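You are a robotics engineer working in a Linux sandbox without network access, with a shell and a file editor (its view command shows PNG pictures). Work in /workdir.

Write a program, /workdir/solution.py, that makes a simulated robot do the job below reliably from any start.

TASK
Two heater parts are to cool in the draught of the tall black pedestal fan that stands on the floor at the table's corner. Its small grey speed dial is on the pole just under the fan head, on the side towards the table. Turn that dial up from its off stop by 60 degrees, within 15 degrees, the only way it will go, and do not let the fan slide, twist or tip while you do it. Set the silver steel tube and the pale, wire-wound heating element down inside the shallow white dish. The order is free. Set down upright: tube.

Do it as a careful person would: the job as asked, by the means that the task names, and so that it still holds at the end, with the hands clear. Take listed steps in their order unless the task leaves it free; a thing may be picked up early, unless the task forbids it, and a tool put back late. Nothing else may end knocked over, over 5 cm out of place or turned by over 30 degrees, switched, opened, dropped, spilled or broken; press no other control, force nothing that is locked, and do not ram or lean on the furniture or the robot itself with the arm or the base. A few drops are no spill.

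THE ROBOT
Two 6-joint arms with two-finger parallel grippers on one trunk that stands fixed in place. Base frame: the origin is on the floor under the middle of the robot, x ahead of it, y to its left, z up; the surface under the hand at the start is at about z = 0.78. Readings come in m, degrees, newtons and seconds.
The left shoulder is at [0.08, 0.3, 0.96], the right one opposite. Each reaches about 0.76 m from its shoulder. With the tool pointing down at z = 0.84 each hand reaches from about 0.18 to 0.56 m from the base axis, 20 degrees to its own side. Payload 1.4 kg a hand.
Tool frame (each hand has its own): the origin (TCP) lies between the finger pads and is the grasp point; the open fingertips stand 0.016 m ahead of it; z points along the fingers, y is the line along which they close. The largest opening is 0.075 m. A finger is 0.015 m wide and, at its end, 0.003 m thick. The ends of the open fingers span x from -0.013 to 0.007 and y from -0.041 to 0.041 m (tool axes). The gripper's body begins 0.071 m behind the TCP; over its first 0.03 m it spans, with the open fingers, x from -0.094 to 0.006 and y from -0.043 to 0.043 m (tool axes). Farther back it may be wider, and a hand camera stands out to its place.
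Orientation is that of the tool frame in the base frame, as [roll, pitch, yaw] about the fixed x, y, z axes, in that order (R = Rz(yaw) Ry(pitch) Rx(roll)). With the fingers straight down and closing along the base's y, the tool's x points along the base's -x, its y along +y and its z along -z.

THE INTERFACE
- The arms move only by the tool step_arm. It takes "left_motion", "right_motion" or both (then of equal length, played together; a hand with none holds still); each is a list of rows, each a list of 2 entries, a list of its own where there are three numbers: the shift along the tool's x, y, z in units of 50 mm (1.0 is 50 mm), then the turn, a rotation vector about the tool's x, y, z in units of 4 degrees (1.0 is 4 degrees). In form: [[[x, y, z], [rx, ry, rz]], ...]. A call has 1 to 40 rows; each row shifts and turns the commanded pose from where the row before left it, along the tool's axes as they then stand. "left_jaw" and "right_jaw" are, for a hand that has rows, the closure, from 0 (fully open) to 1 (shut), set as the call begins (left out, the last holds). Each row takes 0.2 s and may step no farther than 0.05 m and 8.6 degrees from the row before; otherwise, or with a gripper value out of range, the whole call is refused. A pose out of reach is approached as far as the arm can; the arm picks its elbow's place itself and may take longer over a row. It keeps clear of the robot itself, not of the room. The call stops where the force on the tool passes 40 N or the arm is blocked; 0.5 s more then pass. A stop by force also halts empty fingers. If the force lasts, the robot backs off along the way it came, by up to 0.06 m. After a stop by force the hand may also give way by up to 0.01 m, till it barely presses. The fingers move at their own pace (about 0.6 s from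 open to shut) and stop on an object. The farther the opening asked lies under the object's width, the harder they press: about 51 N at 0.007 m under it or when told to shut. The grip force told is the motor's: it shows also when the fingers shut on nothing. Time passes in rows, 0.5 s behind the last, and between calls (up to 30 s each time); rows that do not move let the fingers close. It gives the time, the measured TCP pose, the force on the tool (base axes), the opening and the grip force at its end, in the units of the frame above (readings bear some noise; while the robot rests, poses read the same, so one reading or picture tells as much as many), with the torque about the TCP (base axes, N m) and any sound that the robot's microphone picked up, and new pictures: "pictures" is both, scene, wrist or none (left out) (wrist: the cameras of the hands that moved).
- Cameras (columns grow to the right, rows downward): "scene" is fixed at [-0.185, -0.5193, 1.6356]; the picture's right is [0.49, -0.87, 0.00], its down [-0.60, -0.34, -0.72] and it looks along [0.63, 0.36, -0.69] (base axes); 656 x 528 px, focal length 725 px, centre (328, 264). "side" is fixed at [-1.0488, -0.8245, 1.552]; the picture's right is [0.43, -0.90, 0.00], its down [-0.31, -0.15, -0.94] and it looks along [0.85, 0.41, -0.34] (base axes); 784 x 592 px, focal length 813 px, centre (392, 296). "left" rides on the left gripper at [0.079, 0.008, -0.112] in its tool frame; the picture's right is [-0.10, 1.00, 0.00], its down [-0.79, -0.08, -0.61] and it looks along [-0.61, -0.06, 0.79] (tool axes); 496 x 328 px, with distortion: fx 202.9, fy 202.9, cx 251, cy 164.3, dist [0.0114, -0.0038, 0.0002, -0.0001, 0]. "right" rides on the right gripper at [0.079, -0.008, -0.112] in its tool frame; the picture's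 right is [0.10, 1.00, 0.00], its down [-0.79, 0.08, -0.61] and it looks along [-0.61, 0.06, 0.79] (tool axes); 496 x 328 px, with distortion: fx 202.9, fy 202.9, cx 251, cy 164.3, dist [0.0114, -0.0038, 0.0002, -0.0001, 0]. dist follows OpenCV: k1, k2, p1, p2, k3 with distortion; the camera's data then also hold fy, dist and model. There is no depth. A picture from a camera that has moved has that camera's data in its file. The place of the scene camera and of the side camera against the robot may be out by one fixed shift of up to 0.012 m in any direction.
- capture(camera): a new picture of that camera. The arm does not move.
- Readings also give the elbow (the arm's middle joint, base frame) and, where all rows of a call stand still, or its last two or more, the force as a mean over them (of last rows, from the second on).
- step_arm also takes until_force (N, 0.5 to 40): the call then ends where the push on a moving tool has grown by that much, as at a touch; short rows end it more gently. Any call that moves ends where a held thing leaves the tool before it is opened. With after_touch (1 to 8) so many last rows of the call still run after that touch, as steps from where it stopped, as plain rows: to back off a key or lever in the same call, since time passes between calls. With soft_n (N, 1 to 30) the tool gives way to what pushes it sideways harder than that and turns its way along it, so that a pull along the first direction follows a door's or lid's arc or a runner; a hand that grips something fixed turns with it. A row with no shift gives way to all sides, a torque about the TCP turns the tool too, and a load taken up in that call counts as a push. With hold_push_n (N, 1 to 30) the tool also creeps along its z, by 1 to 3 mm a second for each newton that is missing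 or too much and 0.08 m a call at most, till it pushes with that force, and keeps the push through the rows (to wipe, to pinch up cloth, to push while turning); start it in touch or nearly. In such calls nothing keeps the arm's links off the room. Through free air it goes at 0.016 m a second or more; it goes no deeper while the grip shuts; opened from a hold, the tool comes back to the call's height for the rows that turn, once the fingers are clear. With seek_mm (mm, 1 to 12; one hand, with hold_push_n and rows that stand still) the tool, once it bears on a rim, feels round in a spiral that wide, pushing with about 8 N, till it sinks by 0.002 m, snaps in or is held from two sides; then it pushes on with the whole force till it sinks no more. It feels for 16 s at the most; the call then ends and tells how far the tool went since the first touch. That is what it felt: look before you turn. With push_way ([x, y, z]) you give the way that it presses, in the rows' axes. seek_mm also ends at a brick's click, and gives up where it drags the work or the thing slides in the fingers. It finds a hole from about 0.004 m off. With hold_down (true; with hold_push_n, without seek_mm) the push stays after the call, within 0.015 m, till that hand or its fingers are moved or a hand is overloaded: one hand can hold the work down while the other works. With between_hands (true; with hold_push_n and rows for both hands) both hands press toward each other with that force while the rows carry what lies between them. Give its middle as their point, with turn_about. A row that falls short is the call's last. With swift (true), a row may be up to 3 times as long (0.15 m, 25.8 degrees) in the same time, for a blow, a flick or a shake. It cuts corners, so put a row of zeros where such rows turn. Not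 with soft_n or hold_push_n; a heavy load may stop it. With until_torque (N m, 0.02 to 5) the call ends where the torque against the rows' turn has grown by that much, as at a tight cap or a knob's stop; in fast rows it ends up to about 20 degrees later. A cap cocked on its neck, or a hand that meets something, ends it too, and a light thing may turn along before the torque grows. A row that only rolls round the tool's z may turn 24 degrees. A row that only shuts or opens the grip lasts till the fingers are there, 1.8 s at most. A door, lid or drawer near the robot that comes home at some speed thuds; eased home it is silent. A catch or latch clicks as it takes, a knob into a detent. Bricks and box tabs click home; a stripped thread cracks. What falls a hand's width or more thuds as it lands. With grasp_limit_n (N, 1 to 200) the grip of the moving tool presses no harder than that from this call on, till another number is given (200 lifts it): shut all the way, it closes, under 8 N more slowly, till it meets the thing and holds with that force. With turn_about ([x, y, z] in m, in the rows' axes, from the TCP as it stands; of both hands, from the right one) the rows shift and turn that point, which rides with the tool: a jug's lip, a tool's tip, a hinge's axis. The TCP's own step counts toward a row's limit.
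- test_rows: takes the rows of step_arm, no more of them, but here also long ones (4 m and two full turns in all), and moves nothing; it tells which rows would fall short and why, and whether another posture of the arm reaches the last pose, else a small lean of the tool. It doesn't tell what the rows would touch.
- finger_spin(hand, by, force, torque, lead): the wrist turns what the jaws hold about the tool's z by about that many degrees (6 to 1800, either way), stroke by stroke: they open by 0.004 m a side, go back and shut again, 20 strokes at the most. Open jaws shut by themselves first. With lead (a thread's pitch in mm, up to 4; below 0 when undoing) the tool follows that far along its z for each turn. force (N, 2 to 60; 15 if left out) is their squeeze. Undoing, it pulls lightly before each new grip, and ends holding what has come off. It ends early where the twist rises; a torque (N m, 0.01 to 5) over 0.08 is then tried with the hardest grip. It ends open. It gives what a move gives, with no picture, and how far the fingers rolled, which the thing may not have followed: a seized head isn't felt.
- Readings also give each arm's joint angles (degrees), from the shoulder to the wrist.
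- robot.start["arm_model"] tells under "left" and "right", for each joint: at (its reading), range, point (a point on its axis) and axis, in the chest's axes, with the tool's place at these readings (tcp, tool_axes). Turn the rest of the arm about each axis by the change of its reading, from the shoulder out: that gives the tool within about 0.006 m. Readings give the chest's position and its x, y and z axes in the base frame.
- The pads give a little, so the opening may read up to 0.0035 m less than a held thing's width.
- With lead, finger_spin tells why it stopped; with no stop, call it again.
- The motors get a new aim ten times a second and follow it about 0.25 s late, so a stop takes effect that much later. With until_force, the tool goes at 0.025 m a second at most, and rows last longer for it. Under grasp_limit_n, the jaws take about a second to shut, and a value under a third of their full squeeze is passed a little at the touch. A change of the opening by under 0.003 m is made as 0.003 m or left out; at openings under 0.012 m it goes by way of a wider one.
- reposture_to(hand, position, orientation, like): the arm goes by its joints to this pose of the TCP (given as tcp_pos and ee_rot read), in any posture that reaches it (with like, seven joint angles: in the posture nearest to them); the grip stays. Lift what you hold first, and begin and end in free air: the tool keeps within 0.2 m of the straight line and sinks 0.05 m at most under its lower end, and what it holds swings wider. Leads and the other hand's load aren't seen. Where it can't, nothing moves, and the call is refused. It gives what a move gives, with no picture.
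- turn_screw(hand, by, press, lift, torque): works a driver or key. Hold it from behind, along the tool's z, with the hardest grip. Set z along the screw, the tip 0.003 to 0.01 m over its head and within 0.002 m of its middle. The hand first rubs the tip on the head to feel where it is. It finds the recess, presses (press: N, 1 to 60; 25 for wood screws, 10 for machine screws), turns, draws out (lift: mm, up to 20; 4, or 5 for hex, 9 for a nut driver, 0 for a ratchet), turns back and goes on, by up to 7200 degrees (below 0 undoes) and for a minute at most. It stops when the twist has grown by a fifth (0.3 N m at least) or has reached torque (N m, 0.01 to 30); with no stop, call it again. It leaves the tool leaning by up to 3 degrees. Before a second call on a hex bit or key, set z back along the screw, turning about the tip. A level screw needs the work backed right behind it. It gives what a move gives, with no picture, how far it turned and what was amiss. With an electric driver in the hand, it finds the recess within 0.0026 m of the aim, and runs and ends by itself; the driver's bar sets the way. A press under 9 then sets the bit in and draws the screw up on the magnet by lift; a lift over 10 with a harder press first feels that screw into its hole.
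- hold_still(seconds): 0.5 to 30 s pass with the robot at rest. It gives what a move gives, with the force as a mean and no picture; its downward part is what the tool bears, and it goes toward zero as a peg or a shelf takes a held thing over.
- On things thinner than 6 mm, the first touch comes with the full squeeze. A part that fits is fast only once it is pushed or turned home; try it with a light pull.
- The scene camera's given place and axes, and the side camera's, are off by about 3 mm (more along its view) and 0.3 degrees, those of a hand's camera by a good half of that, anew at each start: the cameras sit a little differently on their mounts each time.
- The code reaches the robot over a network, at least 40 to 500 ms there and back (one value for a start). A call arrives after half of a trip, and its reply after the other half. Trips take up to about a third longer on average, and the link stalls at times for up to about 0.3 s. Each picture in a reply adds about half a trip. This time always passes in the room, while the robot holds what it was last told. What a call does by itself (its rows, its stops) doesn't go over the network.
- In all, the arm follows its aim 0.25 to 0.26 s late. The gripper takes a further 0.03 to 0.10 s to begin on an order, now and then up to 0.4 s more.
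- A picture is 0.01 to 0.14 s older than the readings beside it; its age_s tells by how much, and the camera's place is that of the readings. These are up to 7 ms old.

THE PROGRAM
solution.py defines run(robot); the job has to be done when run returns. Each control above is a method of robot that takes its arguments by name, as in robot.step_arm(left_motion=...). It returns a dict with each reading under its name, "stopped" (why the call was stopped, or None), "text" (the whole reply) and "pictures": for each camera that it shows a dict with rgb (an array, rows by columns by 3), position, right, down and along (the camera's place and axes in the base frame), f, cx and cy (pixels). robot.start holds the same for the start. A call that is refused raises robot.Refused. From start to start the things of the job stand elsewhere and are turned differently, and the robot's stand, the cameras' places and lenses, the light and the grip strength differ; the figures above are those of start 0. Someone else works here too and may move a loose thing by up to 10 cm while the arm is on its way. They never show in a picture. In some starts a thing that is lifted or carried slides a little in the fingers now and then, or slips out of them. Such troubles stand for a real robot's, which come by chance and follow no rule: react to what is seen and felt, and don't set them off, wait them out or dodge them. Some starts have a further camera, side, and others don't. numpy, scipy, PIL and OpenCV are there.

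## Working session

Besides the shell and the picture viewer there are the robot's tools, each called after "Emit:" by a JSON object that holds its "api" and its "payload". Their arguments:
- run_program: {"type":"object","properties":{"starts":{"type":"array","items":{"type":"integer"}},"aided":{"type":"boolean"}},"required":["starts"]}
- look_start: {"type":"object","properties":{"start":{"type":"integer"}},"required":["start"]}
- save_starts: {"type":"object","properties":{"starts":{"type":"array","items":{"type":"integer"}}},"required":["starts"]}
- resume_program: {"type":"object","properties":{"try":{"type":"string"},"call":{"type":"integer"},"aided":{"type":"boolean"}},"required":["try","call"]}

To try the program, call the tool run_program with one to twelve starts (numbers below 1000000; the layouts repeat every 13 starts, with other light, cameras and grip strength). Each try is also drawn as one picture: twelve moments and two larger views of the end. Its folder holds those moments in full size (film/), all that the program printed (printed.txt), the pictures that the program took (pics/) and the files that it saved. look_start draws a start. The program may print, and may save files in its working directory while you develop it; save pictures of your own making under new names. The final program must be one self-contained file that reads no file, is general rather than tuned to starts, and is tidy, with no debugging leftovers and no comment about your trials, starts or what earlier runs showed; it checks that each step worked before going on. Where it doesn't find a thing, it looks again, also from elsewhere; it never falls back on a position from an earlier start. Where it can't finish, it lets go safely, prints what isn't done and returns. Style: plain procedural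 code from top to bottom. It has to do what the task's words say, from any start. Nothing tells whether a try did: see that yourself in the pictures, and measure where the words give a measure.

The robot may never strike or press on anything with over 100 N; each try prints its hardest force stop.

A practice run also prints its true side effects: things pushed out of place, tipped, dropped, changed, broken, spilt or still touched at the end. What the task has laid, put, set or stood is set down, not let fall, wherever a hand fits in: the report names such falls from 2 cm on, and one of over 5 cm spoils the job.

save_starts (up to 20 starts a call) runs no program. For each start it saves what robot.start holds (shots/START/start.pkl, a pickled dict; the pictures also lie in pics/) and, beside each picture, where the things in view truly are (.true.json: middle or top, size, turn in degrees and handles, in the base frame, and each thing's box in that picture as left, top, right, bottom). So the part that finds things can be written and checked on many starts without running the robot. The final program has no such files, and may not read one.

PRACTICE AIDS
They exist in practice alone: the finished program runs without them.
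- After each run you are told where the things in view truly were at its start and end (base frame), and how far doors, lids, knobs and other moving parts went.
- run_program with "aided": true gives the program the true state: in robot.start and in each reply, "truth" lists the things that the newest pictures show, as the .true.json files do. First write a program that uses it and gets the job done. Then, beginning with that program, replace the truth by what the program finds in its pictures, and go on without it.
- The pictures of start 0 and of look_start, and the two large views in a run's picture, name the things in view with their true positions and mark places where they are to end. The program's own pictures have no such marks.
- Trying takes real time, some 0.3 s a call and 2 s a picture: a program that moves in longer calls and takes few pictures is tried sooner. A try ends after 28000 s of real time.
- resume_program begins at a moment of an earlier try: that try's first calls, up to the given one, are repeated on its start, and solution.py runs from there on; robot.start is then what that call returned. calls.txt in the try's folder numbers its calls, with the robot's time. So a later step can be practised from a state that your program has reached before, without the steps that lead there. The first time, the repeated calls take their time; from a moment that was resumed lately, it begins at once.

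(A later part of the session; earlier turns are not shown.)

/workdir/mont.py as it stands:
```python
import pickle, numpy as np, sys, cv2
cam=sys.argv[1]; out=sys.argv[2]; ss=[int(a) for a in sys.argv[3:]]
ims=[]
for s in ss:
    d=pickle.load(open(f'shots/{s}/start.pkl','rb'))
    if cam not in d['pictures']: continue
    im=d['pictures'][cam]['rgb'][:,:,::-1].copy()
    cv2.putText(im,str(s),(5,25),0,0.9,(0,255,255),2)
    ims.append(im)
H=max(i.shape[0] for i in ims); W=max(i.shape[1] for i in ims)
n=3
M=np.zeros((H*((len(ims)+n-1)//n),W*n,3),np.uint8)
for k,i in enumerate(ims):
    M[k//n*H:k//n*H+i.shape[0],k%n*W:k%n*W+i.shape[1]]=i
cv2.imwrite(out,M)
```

View /workdir/v/m1.png

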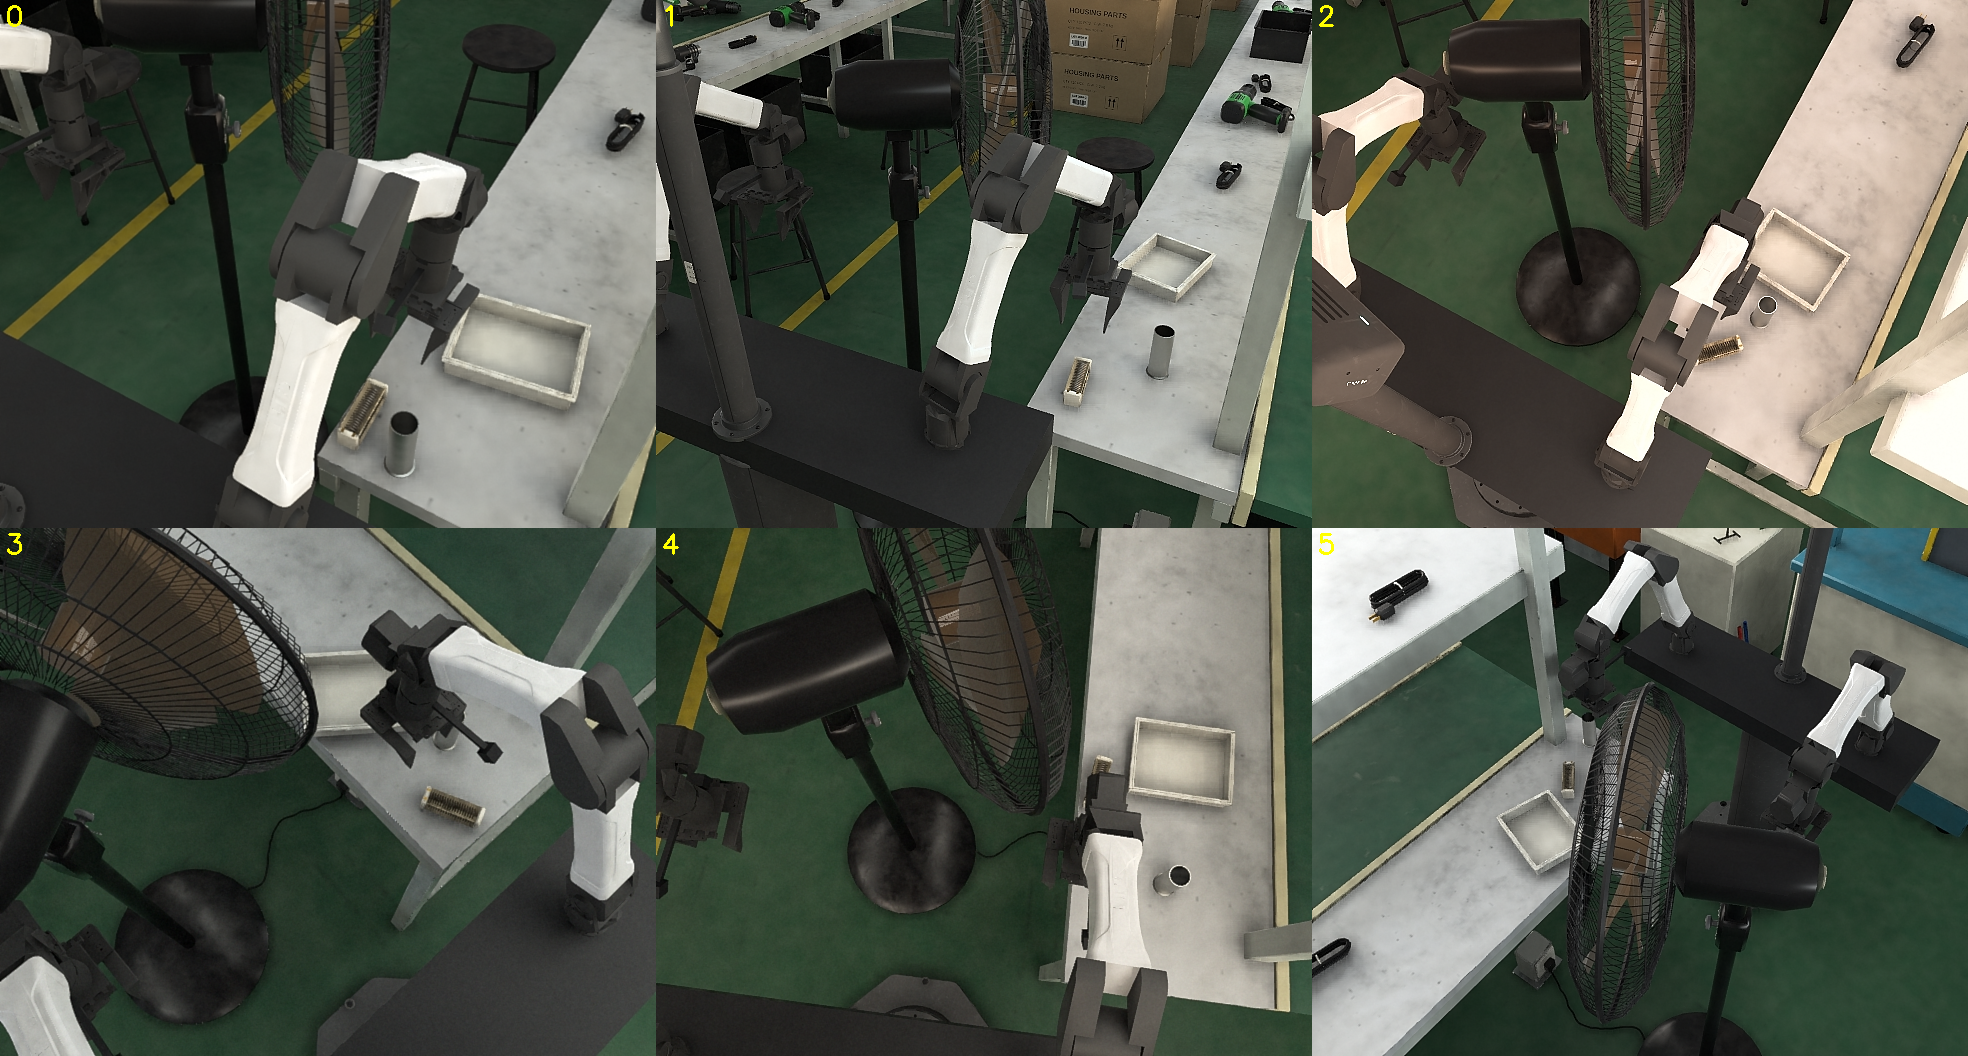

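View /workdir/v/m2.png

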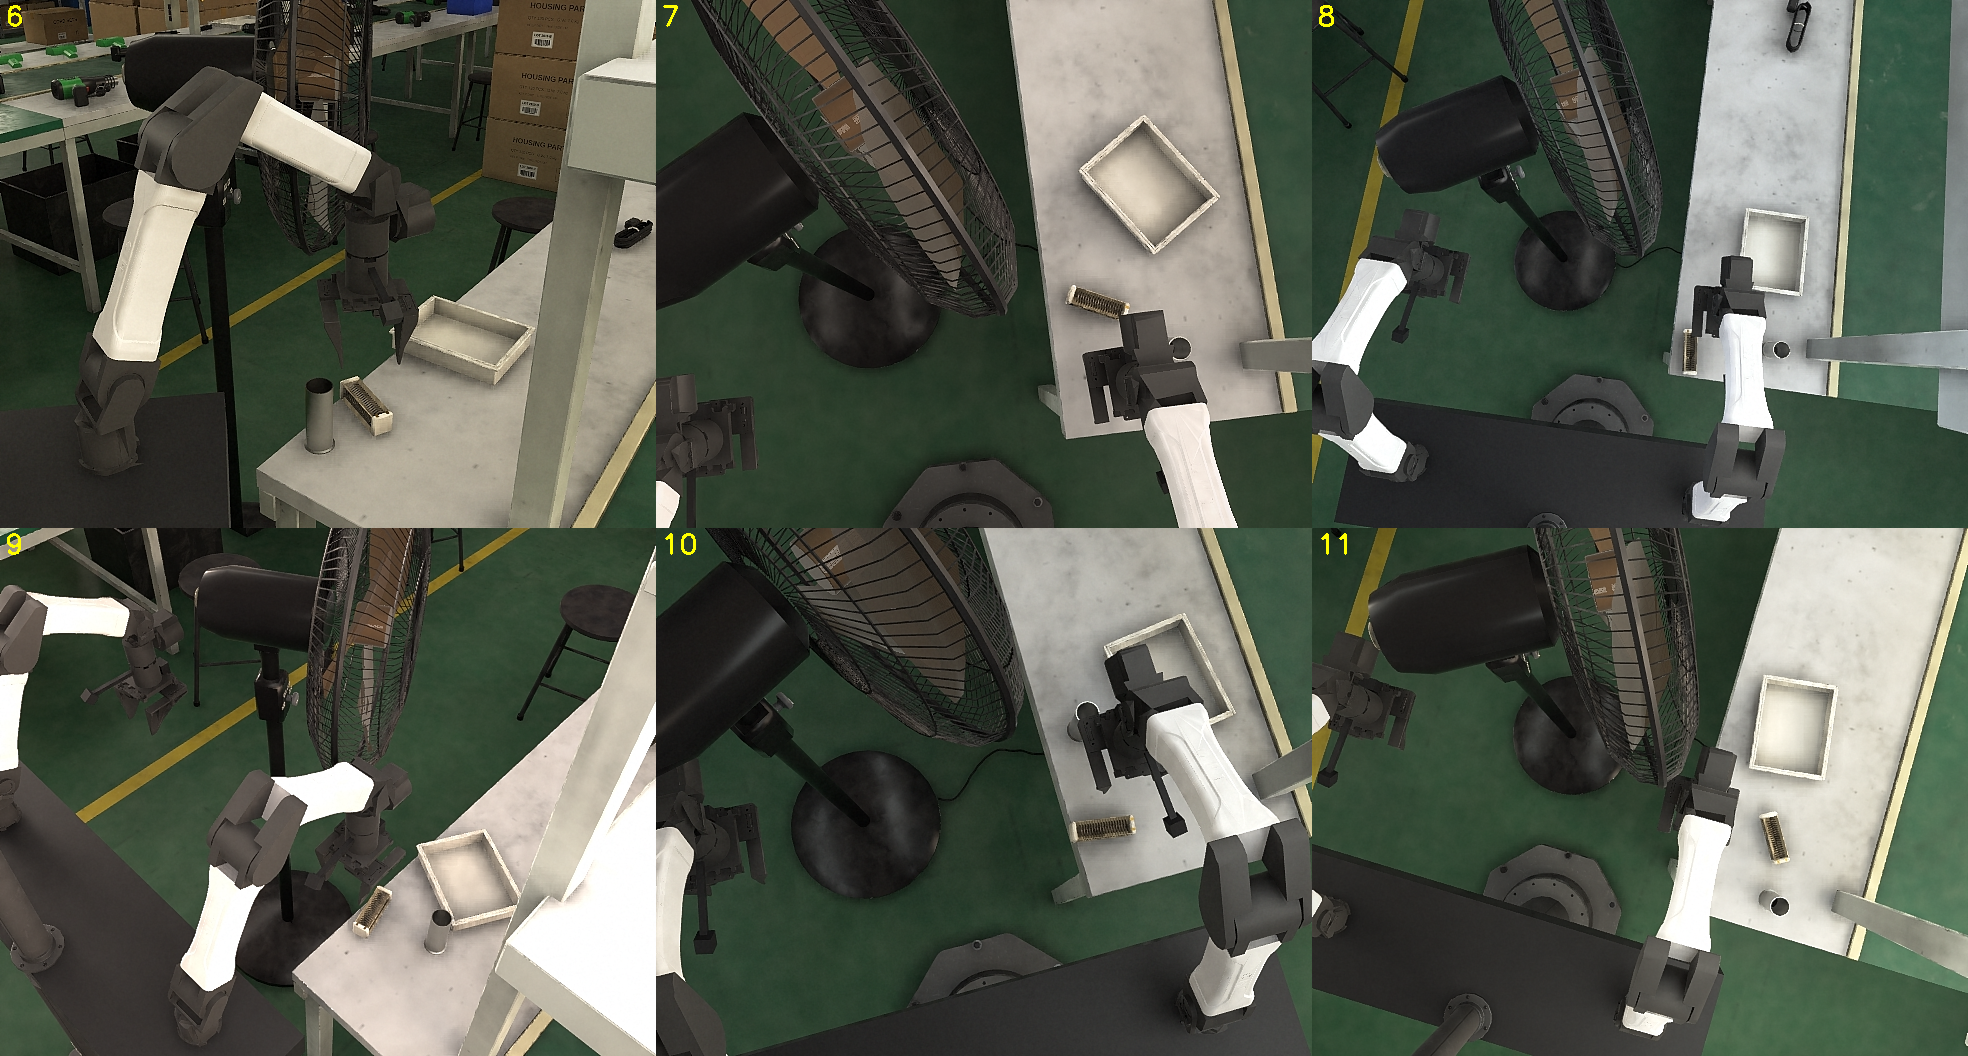

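View /workdir/v/m3.png

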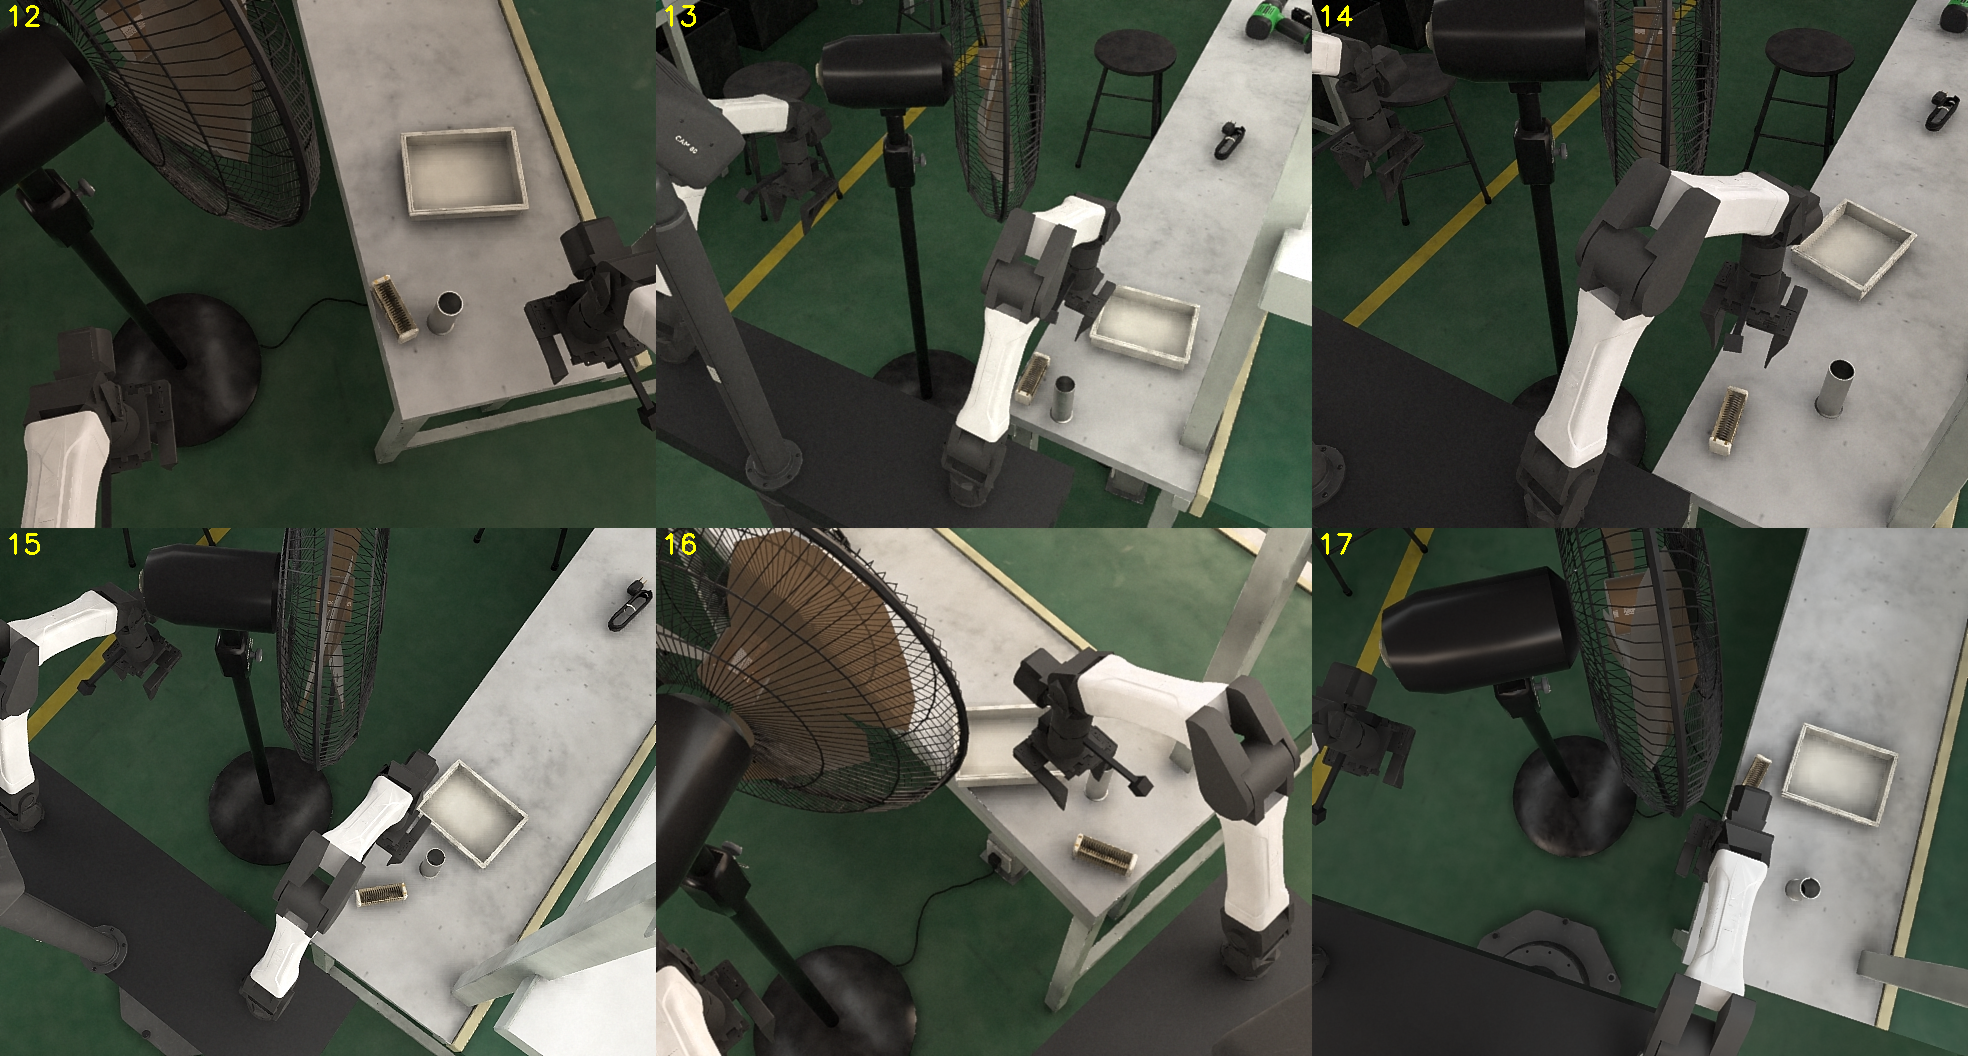

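```bash
cd /workdir; python3 mont.py side v/m1.png 1 2 3 4 5 6; python3 mont.py right v/m2.png 1 2 3 4 5 6 7 8 9 10 11 12; cat > zoom.py <<'E'
import pickle, numpy as np, sys, cv2, json
ims=[]
for s in range(20):
    d=pickle.load(open(f'shots/{s}/start.pkl','rb'))
    t=json.load(open(f'shots/{s}/pics/000_scene.true.json'))['things'][0]
    b=t['box']; c=((b[0]+b[2])//2,(b[1]+b[3])//2)
    im=cv2.copyMakeBorder(d['pictures']['scene']['rgb'][:,:,::-1],60,60,60,60,0)
    cr=im[c[1]+60-45:c[1]+60+45,c[0]+60-45:c[0]+60+45]
    cr=(255*(cr/255.)**0.55).astype(np.uint8)
    cr=cv2.resize(cr,None,fx=4,fy=4,interpolation=cv2.INTER_CUBIC)
    cv2.putText(cr,str(s),(5,25),0,0.9,(0,255,255),2)
    ims.append(cr)
cv2.imwrite('v/m3.png',np.vstack([np.hstack(ims[i*5:i*5+5]) for i in range(4)]))
E
python3 zoom.py
```

```text
(no output)
```

View /workdir/v/m1.png

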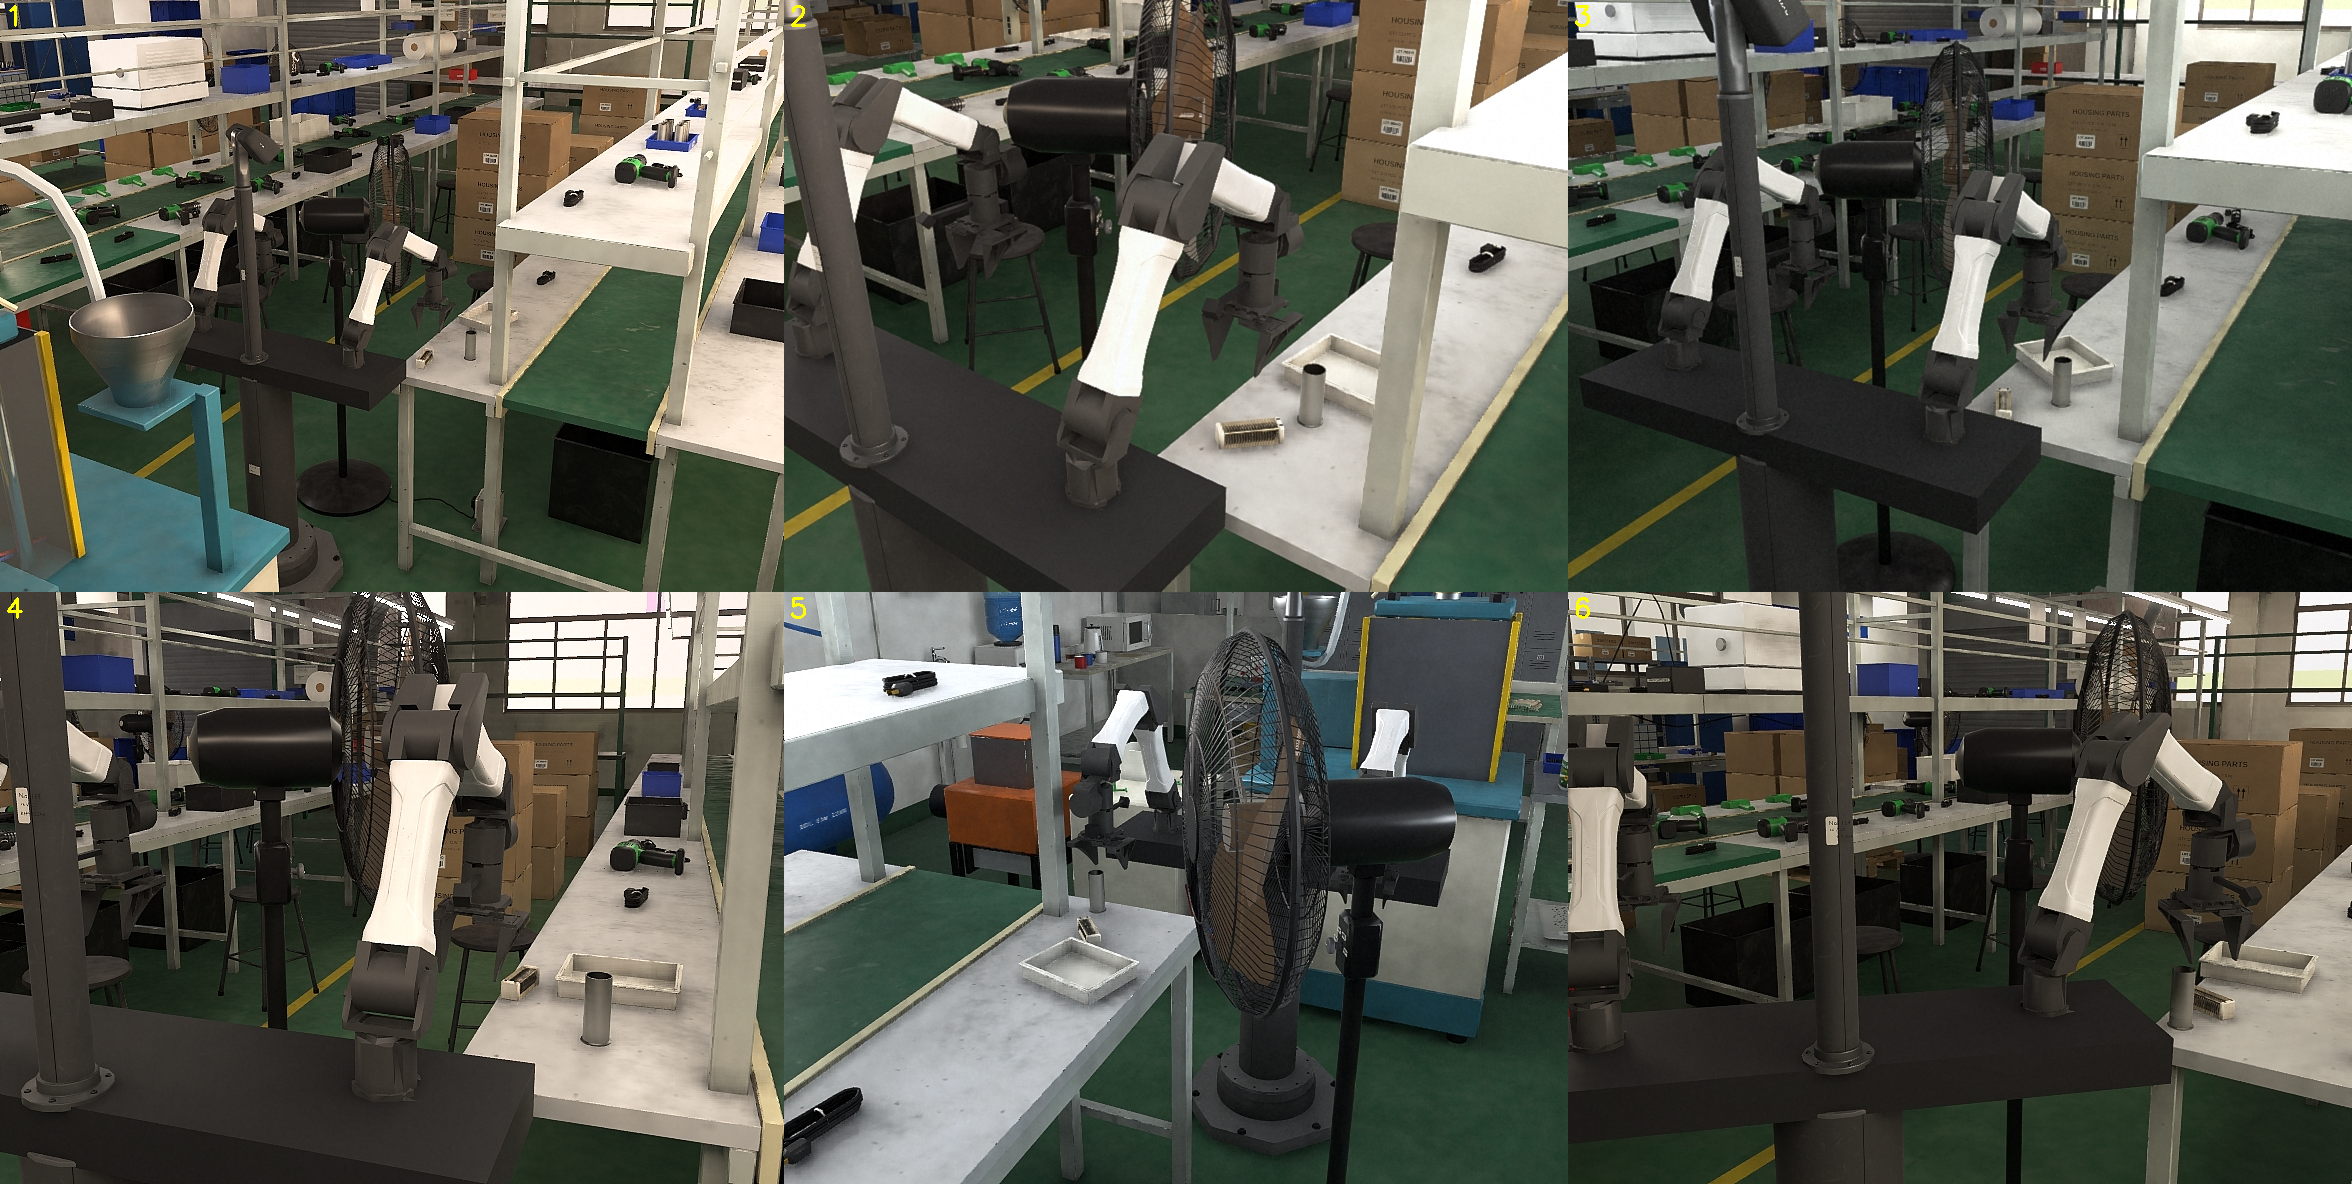

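View /workdir/v/m2.png

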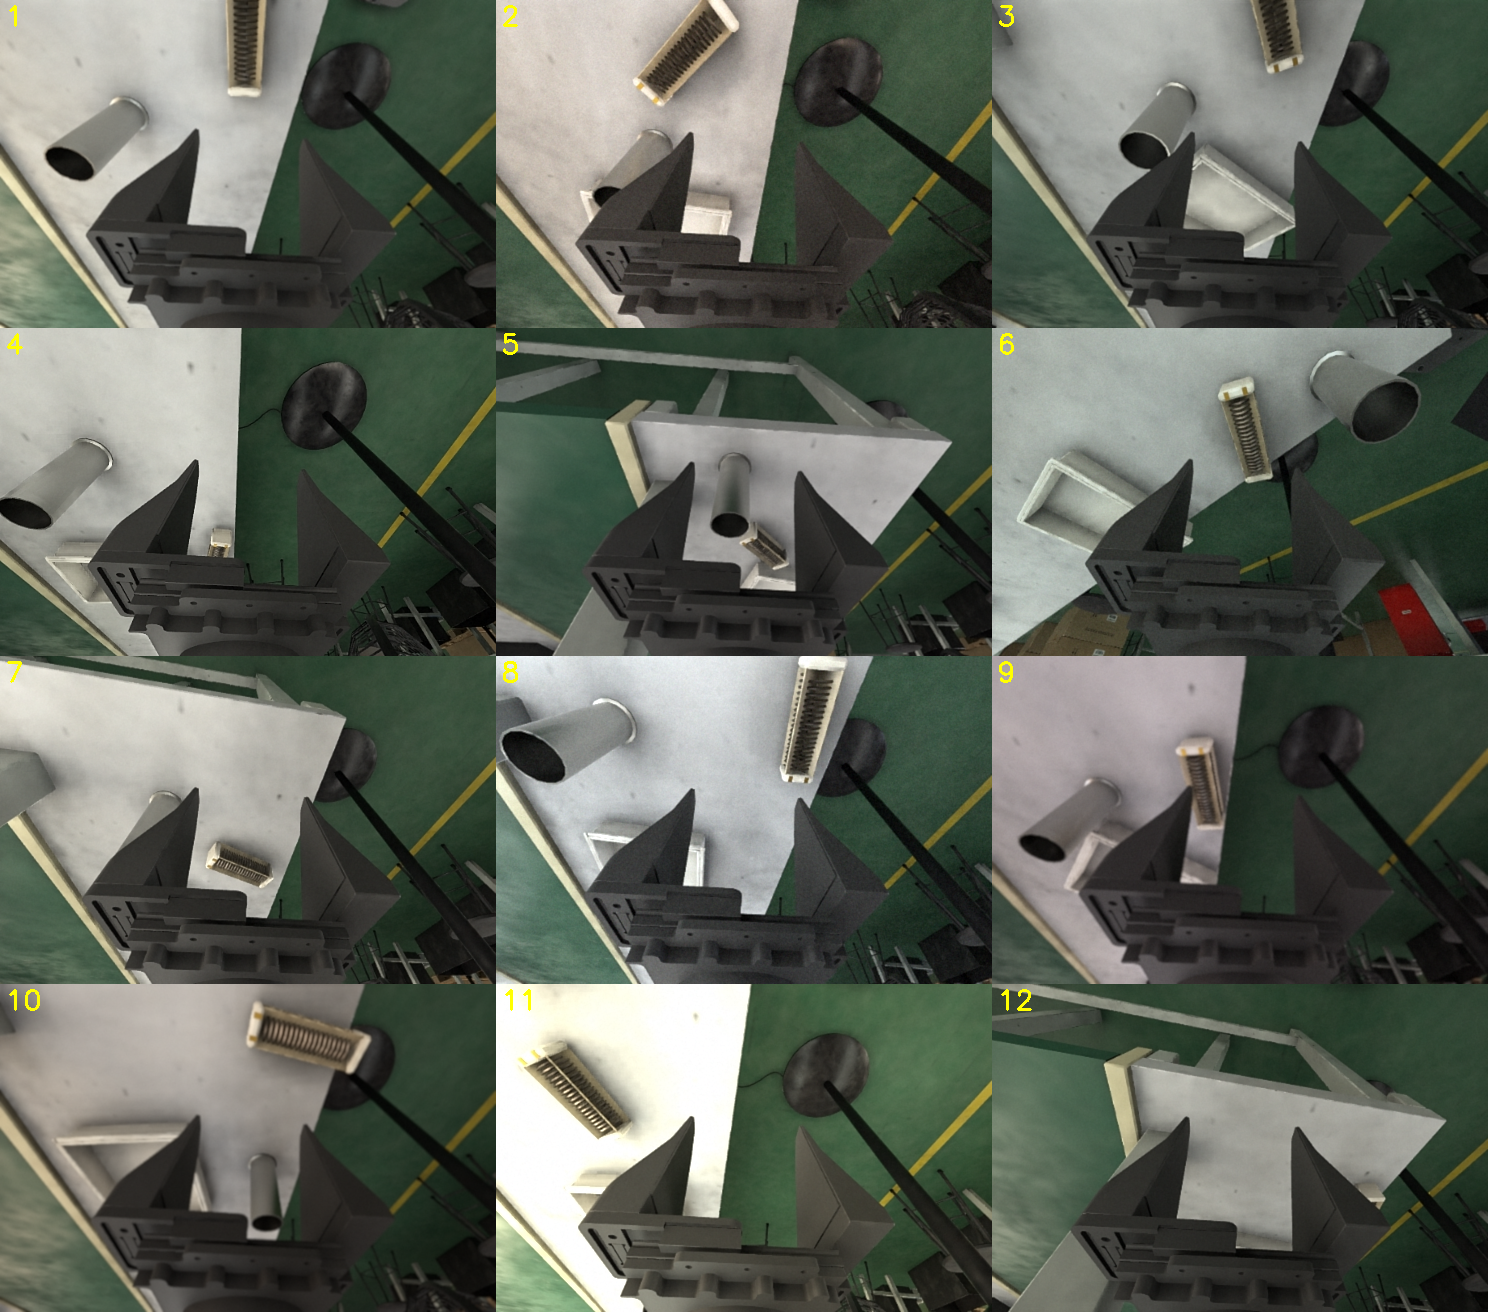

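View /workdir/v/m3.png

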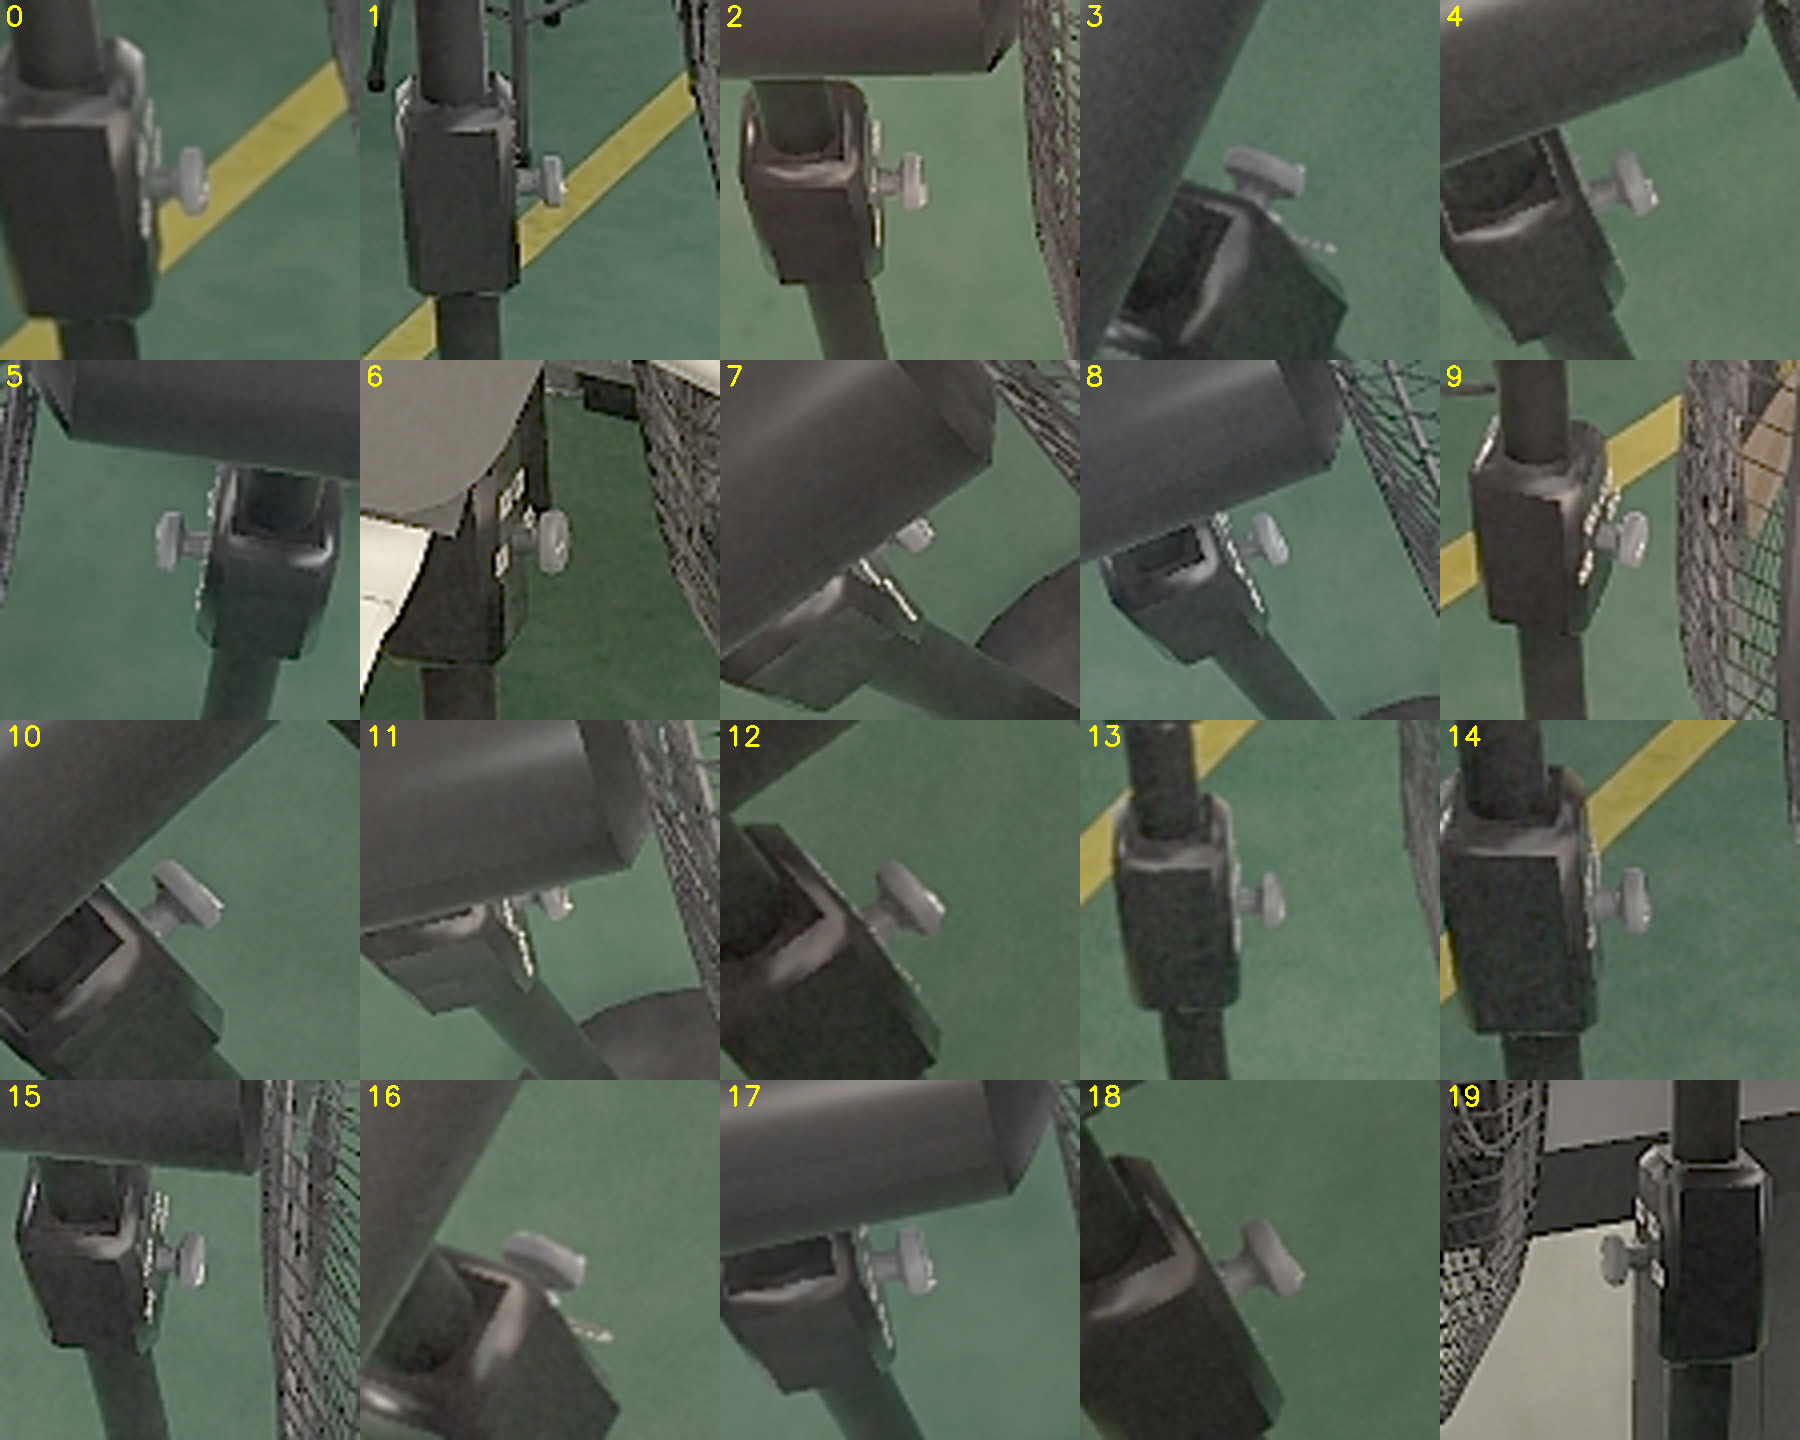

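```bash
cd /workdir; mkdir -p dev
cat > dev/lib.py <<'E'
import pickle, json, numpy as np, cv2
def load(s):
    d=pickle.load(open(f'/workdir/shots/{s}/start.pkl','rb'))
    t=json.load(open(f'/workdir/shots/{s}/pics/000_scene.true.json'))['things']
    return d,truth(t)
def truth(t):
    T={}
    for x in t:
        n=x['name']
        if 'dial' in n: T['dial']=x
        elif 'element' in n: T['element']=x
        elif 'tube' in n: T['tube']=x
        elif 'dish' in n and 'centre' in x: T['dish']=x
    return T
def Rz(a):
    c,s=np.cos(a),np.sin(a); return np.array([[c,-s,0],[s,c,0],[0,0,1.]])
def room2base(T):
    a=T['dial']['axis']; ang=np.round(np.degrees(np.arctan2(a[1],a[0]))/15)*15-120
    R=Rz(np.radians(ang)); t=np.array(T['dial']['centre'])-R@np.array([0.623,0.11,0.955])
    return R,t
def camR(p): return np.array([p['right'],p['down'],p['along']],float)
def proj(p,P):
    q=(np.asarray(P,float)-np.array(p['position']))@camR(p).T
    x=q[...,0]/q[...,2]; y=q[...,1]/q[...,2]
    if 'dist' in p:
        k1,k2,p1,p2,k3=p['dist']; r=x*x+y*y; g=1+k1*r+k2*r*r+k3*r**3
        x,y=x*g+2*p1*x*y+p2*(r+2*x*x),y*g+p1*(r+2*y*y)+2*p2*x*y
    return np.stack([p['f']*x+p['cx'],p.get('fy',p['f'])*y+p['cy']],-1)
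def ray(p,uv):
    uv=np.asarray(uv,float); x=(uv[...,0]-p['cx'])/p['f']; y=(uv[...,1]-p['cy'])/p.get('fy',p['f'])
    if 'dist' in p:
        k1,k2=p['dist'][:2]; x0,y0=x,y
        for _ in range(4):
            r=x*x+y*y; g=1+k1*r+k2*r*r; x,y=x0/g,y0/g
    d=np.stack([x,y,np.ones_like(x)],-1)@camR(p); return d/np.linalg.norm(d,axis=-1,keepdims=True)
def onz(p,uv,z):
    d=ray(p,uv); o=np.array(p['position']); return o+d*((z-o[2])/d[...,2])[...,None]
def tri(rays):
    A=np.zeros((3,3));b=np.zeros(3)
    for o,d in rays:
        M=np.eye(3)-np.outer(d,d); A+=M; b+=M@o
    x=np.linalg.solve(A,b); return x,[round(float(np.linalg.norm(np.cross(x-o,d))),4) for o,d in rays]
def draw(im,p,P,col=(0,255,255),k=1,closed=False,off=(0,0)):
    P=np.asarray(P,float)
    z=(P-np.array(p['position']))@np.array(p['along'])
    uv=(proj(p,P)-np.array(off)+0.5)*k-0.5
    n=len(P)
    for i in range(n if closed else n-1):
        j=(i+1)%n
        if z[i]>0.02 and z[j]>0.02 and np.abs(uv[[i,j]]).max()<2e4:
            cv2.line(im,tuple(np.round(uv[i]*16).astype(int).tolist()),tuple(np.round(uv[j]*16).astype(int).tolist()),col,1,cv2.LINE_AA,4)
def gam(im,g=0.6): return (255*(im/255.)**g).astype(np.uint8)
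def grid(ims,n):
    H=max(i.shape[0] for i in ims); W=max(i.shape[1] for i in ims)
    M=np.zeros((H*((len(ims)+n-1)//n),W*n,3),np.uint8)
    for k,i in enumerate(ims): M[k//n*H:k//n*H+i.shape[0],k%n*W:k%n*W+i.shape[1]]=i
    return M
E
cat > dev/m1.py <<'E'
from lib import *
np.set_printoptions(precision=4,suppress=True)
def R_(s,cam,uv):
    d,T=load(s);R,t=room2base(T);p=d['pictures'][cam]
    # correct shift with dial box centre
    return (R.T@(np.array(p['position'])-t),R.T@ray(p,uv))
def Z(s,cam,uv,z):
    o,d=R_(s,cam,uv); return o+d*(z-o[2])/d[2]
print('base centre',Z(2,'scene',(1578-1312,285),0.04),Z(4,'scene',(911-656,849-528),0.04),Z(7,'scene',(870-656,296),0.04),Z(10,'scene',(866-656,825-528),0.04))
print('base rim',Z(10,'scene',(792-656,825-528),0.02),Z(10,'scene',(941-656,825-528),0.02))
print('table corner',Z(0,'scene',(317,462),0.78),Z(12,'scene',(402,421),0.78),Z(7,'scene',(1066-656,438),0.78),Z(10,'scene',(1085-656,897-528),0.78))
print('table far edge',Z(7,'scene',(1008-656,0),0.78),Z(12,'scene',(296,0),0.78),Z(4,'scene',(1098-656,0),0.78))
print('table right',Z(7,'scene',(1200-656,0),0.78),Z(7,'scene',(1283-656,410),0.78),Z(4,'scene',(1271-656,0),0.78),Z(4,'scene',(1276-656,1010-528),0.78))
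print('post',Z(7,'scene',(1241-656,342),0.78),Z(7,'scene',(1243-656,368),0.78),Z(0,'scene',(565,514),0.78),Z(4,'scene',(1244-656,934-528),0.78),Z(4,'scene',(1245-656,958-528),0.78))
print('shelf corner',tri([R_(0,'side',(617,152)),R_(2,'side',(1409-784,147)),R_(3,'side',(2139-1568,150)),R_(1,'side',(497,224))]))
print('shelf corner low',tri([R_(0,'side',(617,192)),R_(2,'side',(1405-784,207)),R_(3,'side',(2137-1568,197)),R_(1,'side',(497,247))]))
print('motor back',tri([R_(0,'side',(271,163)),R_(4,'scene',(712-656,700-528)),R_(5,'scene',(1824-1312,877-528)),R_(13,'scene',(819-656,72))]))
def B(s,cam,uv):
    d,T=load(s);p=d['pictures'][cam]
    return (np.array(p['position']),ray(p,uv))
print('platform FR top',tri([B(2,'side',(1226-784,487)),B(3,'side',(2040-1568,428)),B(1,'scene',(1053-656,413)),B(2,'scene',(1711-1312,458)),B(4,'side',(535,1063-592))]))
print('platform BR top',tri([B(0,'side',(433,485)),B(3,'side',(1978-1568,497)),B(1,'side',(369,391))]))
E
cd dev; python3 m1.py
```

```text
base centre [0.5929 0.1529 0.04  ] [0.5979 0.1534 0.04  ] [0.5878 0.1584 0.04  ] [0.5871 0.1535 0.04  ]
base rim [0.6425 0.3465 0.02  ] [ 0.5384 -0.0373  0.02  ]
table corner [ 0.2521 -0.2549  0.78  ] [ 0.2521 -0.2614  0.78  ] [ 0.2442 -0.2528  0.78  ] [ 0.2493 -0.2433  0.78  ]
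table far edge [ 1.0132 -0.2502  0.78  ] [ 1.0354 -0.2593  0.78  ] [ 1.2105 -0.2505  0.78  ]
table right [ 0.9732 -0.5903  0.78  ] [ 0.2472 -0.6156  0.78  ] [ 1.2562 -0.6278  0.78  ] [ 0.2491 -0.6183  0.78  ]
post [ 0.3658 -0.5647  0.78  ] [ 0.3228 -0.561   0.78  ] [ 0.3419 -0.562   0.78  ] [ 0.3706 -0.5645  0.78  ] [ 0.3294 -0.5661  0.78  ]
shelf corner (array([ 0.2468, -0.5895,  1.3277]), [0.0009, 0.0051, 0.0015, 0.0039])
shelf corner low (array([ 0.254 , -0.5912,  1.2598]), [0.0051, 0.0017, 0.0078, 0.0023])
motor back (array([0.5401, 0.2584, 1.1837]), [0.0076, 0.0129, 0.0041, 0.0127])
platform FR top (array([ 0.1553, -0.4257,  0.867 ]), [0.0025, 0.0081, 0.0112, 0.0037, 0.0033])
platform BR top (array([-0.0958, -0.4337,  0.8753]), [0.0054, 0.0058, 0.0012])
```

```bash
cd /workdir/dev; cat > m2.py <<'E'
from lib import *
import sys
n=np.array([0.5,-0.8660254,0]); u=np.array([0.8660254,0.5,0]); zz=np.array([0,0,1.])
D=np.array([0.623,0.11,0.955])
pole=D-0.053*n; pole[2]=0
def circ(c,a,b,r,N=48):
    t=np.linspace(0,2*np.pi,N+1)[:,None]; return c+r*(np.cos(t)*a+np.sin(t)*b)
H=1.18
def box(c,ax,h):
    L=[]
    for i in range(3):
        j,k=(i+1)%3,(i+2)%3
        for a in(-1,1):
            for b in(-1,1):
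                o=c+a*h[j]*ax[j]+b*h[k]*ax[k]; L.append(np.array([o-h[i]*ax[i],o+h[i]*ax[i]]))
    return L
curves=[circ(pole+H*zz+n*a,u,zz,r) for a,r in [(-0.12,0.05),(-0.06,0.07),(0.10,0.07),(0.135,0.1),(0.16,0.2),(0.215,0.3),(0.27,0.2)]]
curves+=[circ(pole+0.02*zz,n,u,0.2),np.array([pole,pole+H*zz]),circ(D+0.005*n,u,zz,0.014)]
curves+=box(pole+0.96*zz,[n,u,zz],[0.032,0.035,0.065])
I=np.eye(3)
curves+=box(np.array([0.345,-0.585,1.02]),I,[0.02,0.02,0.24])
curves+=box(np.array([0.75,-0.79,1.295]),I,[0.5,0.2,0.035])
curves+=[np.array([[1.5,-0.252,0.78],[0.25,-0.252,0.78],[0.25,-0.62,0.78],[1.5,-0.62,0.78]])]
ims=[]
for s,cam in [(0,'side'),(3,'side'),(5,'side'),(2,'scene'),(8,'scene'),(13,'scene')]:
    d,T=load(s);R,t=room2base(T);p=d['pictures'][cam]
    im=gam(p['rgb'][:,:,::-1]).copy()
    for c in curves: draw(im,p,c@R.T+t)
    for c in box(np.array([0.03,0,0.84]),I,[0.125,0.43,0.03]): draw(im,p,c,(255,0,255))
    ims.append(im)
cv2.imwrite('../v/m1.png',grid(ims,3))
E
python3 m2.py
```

```text
(no output)
```

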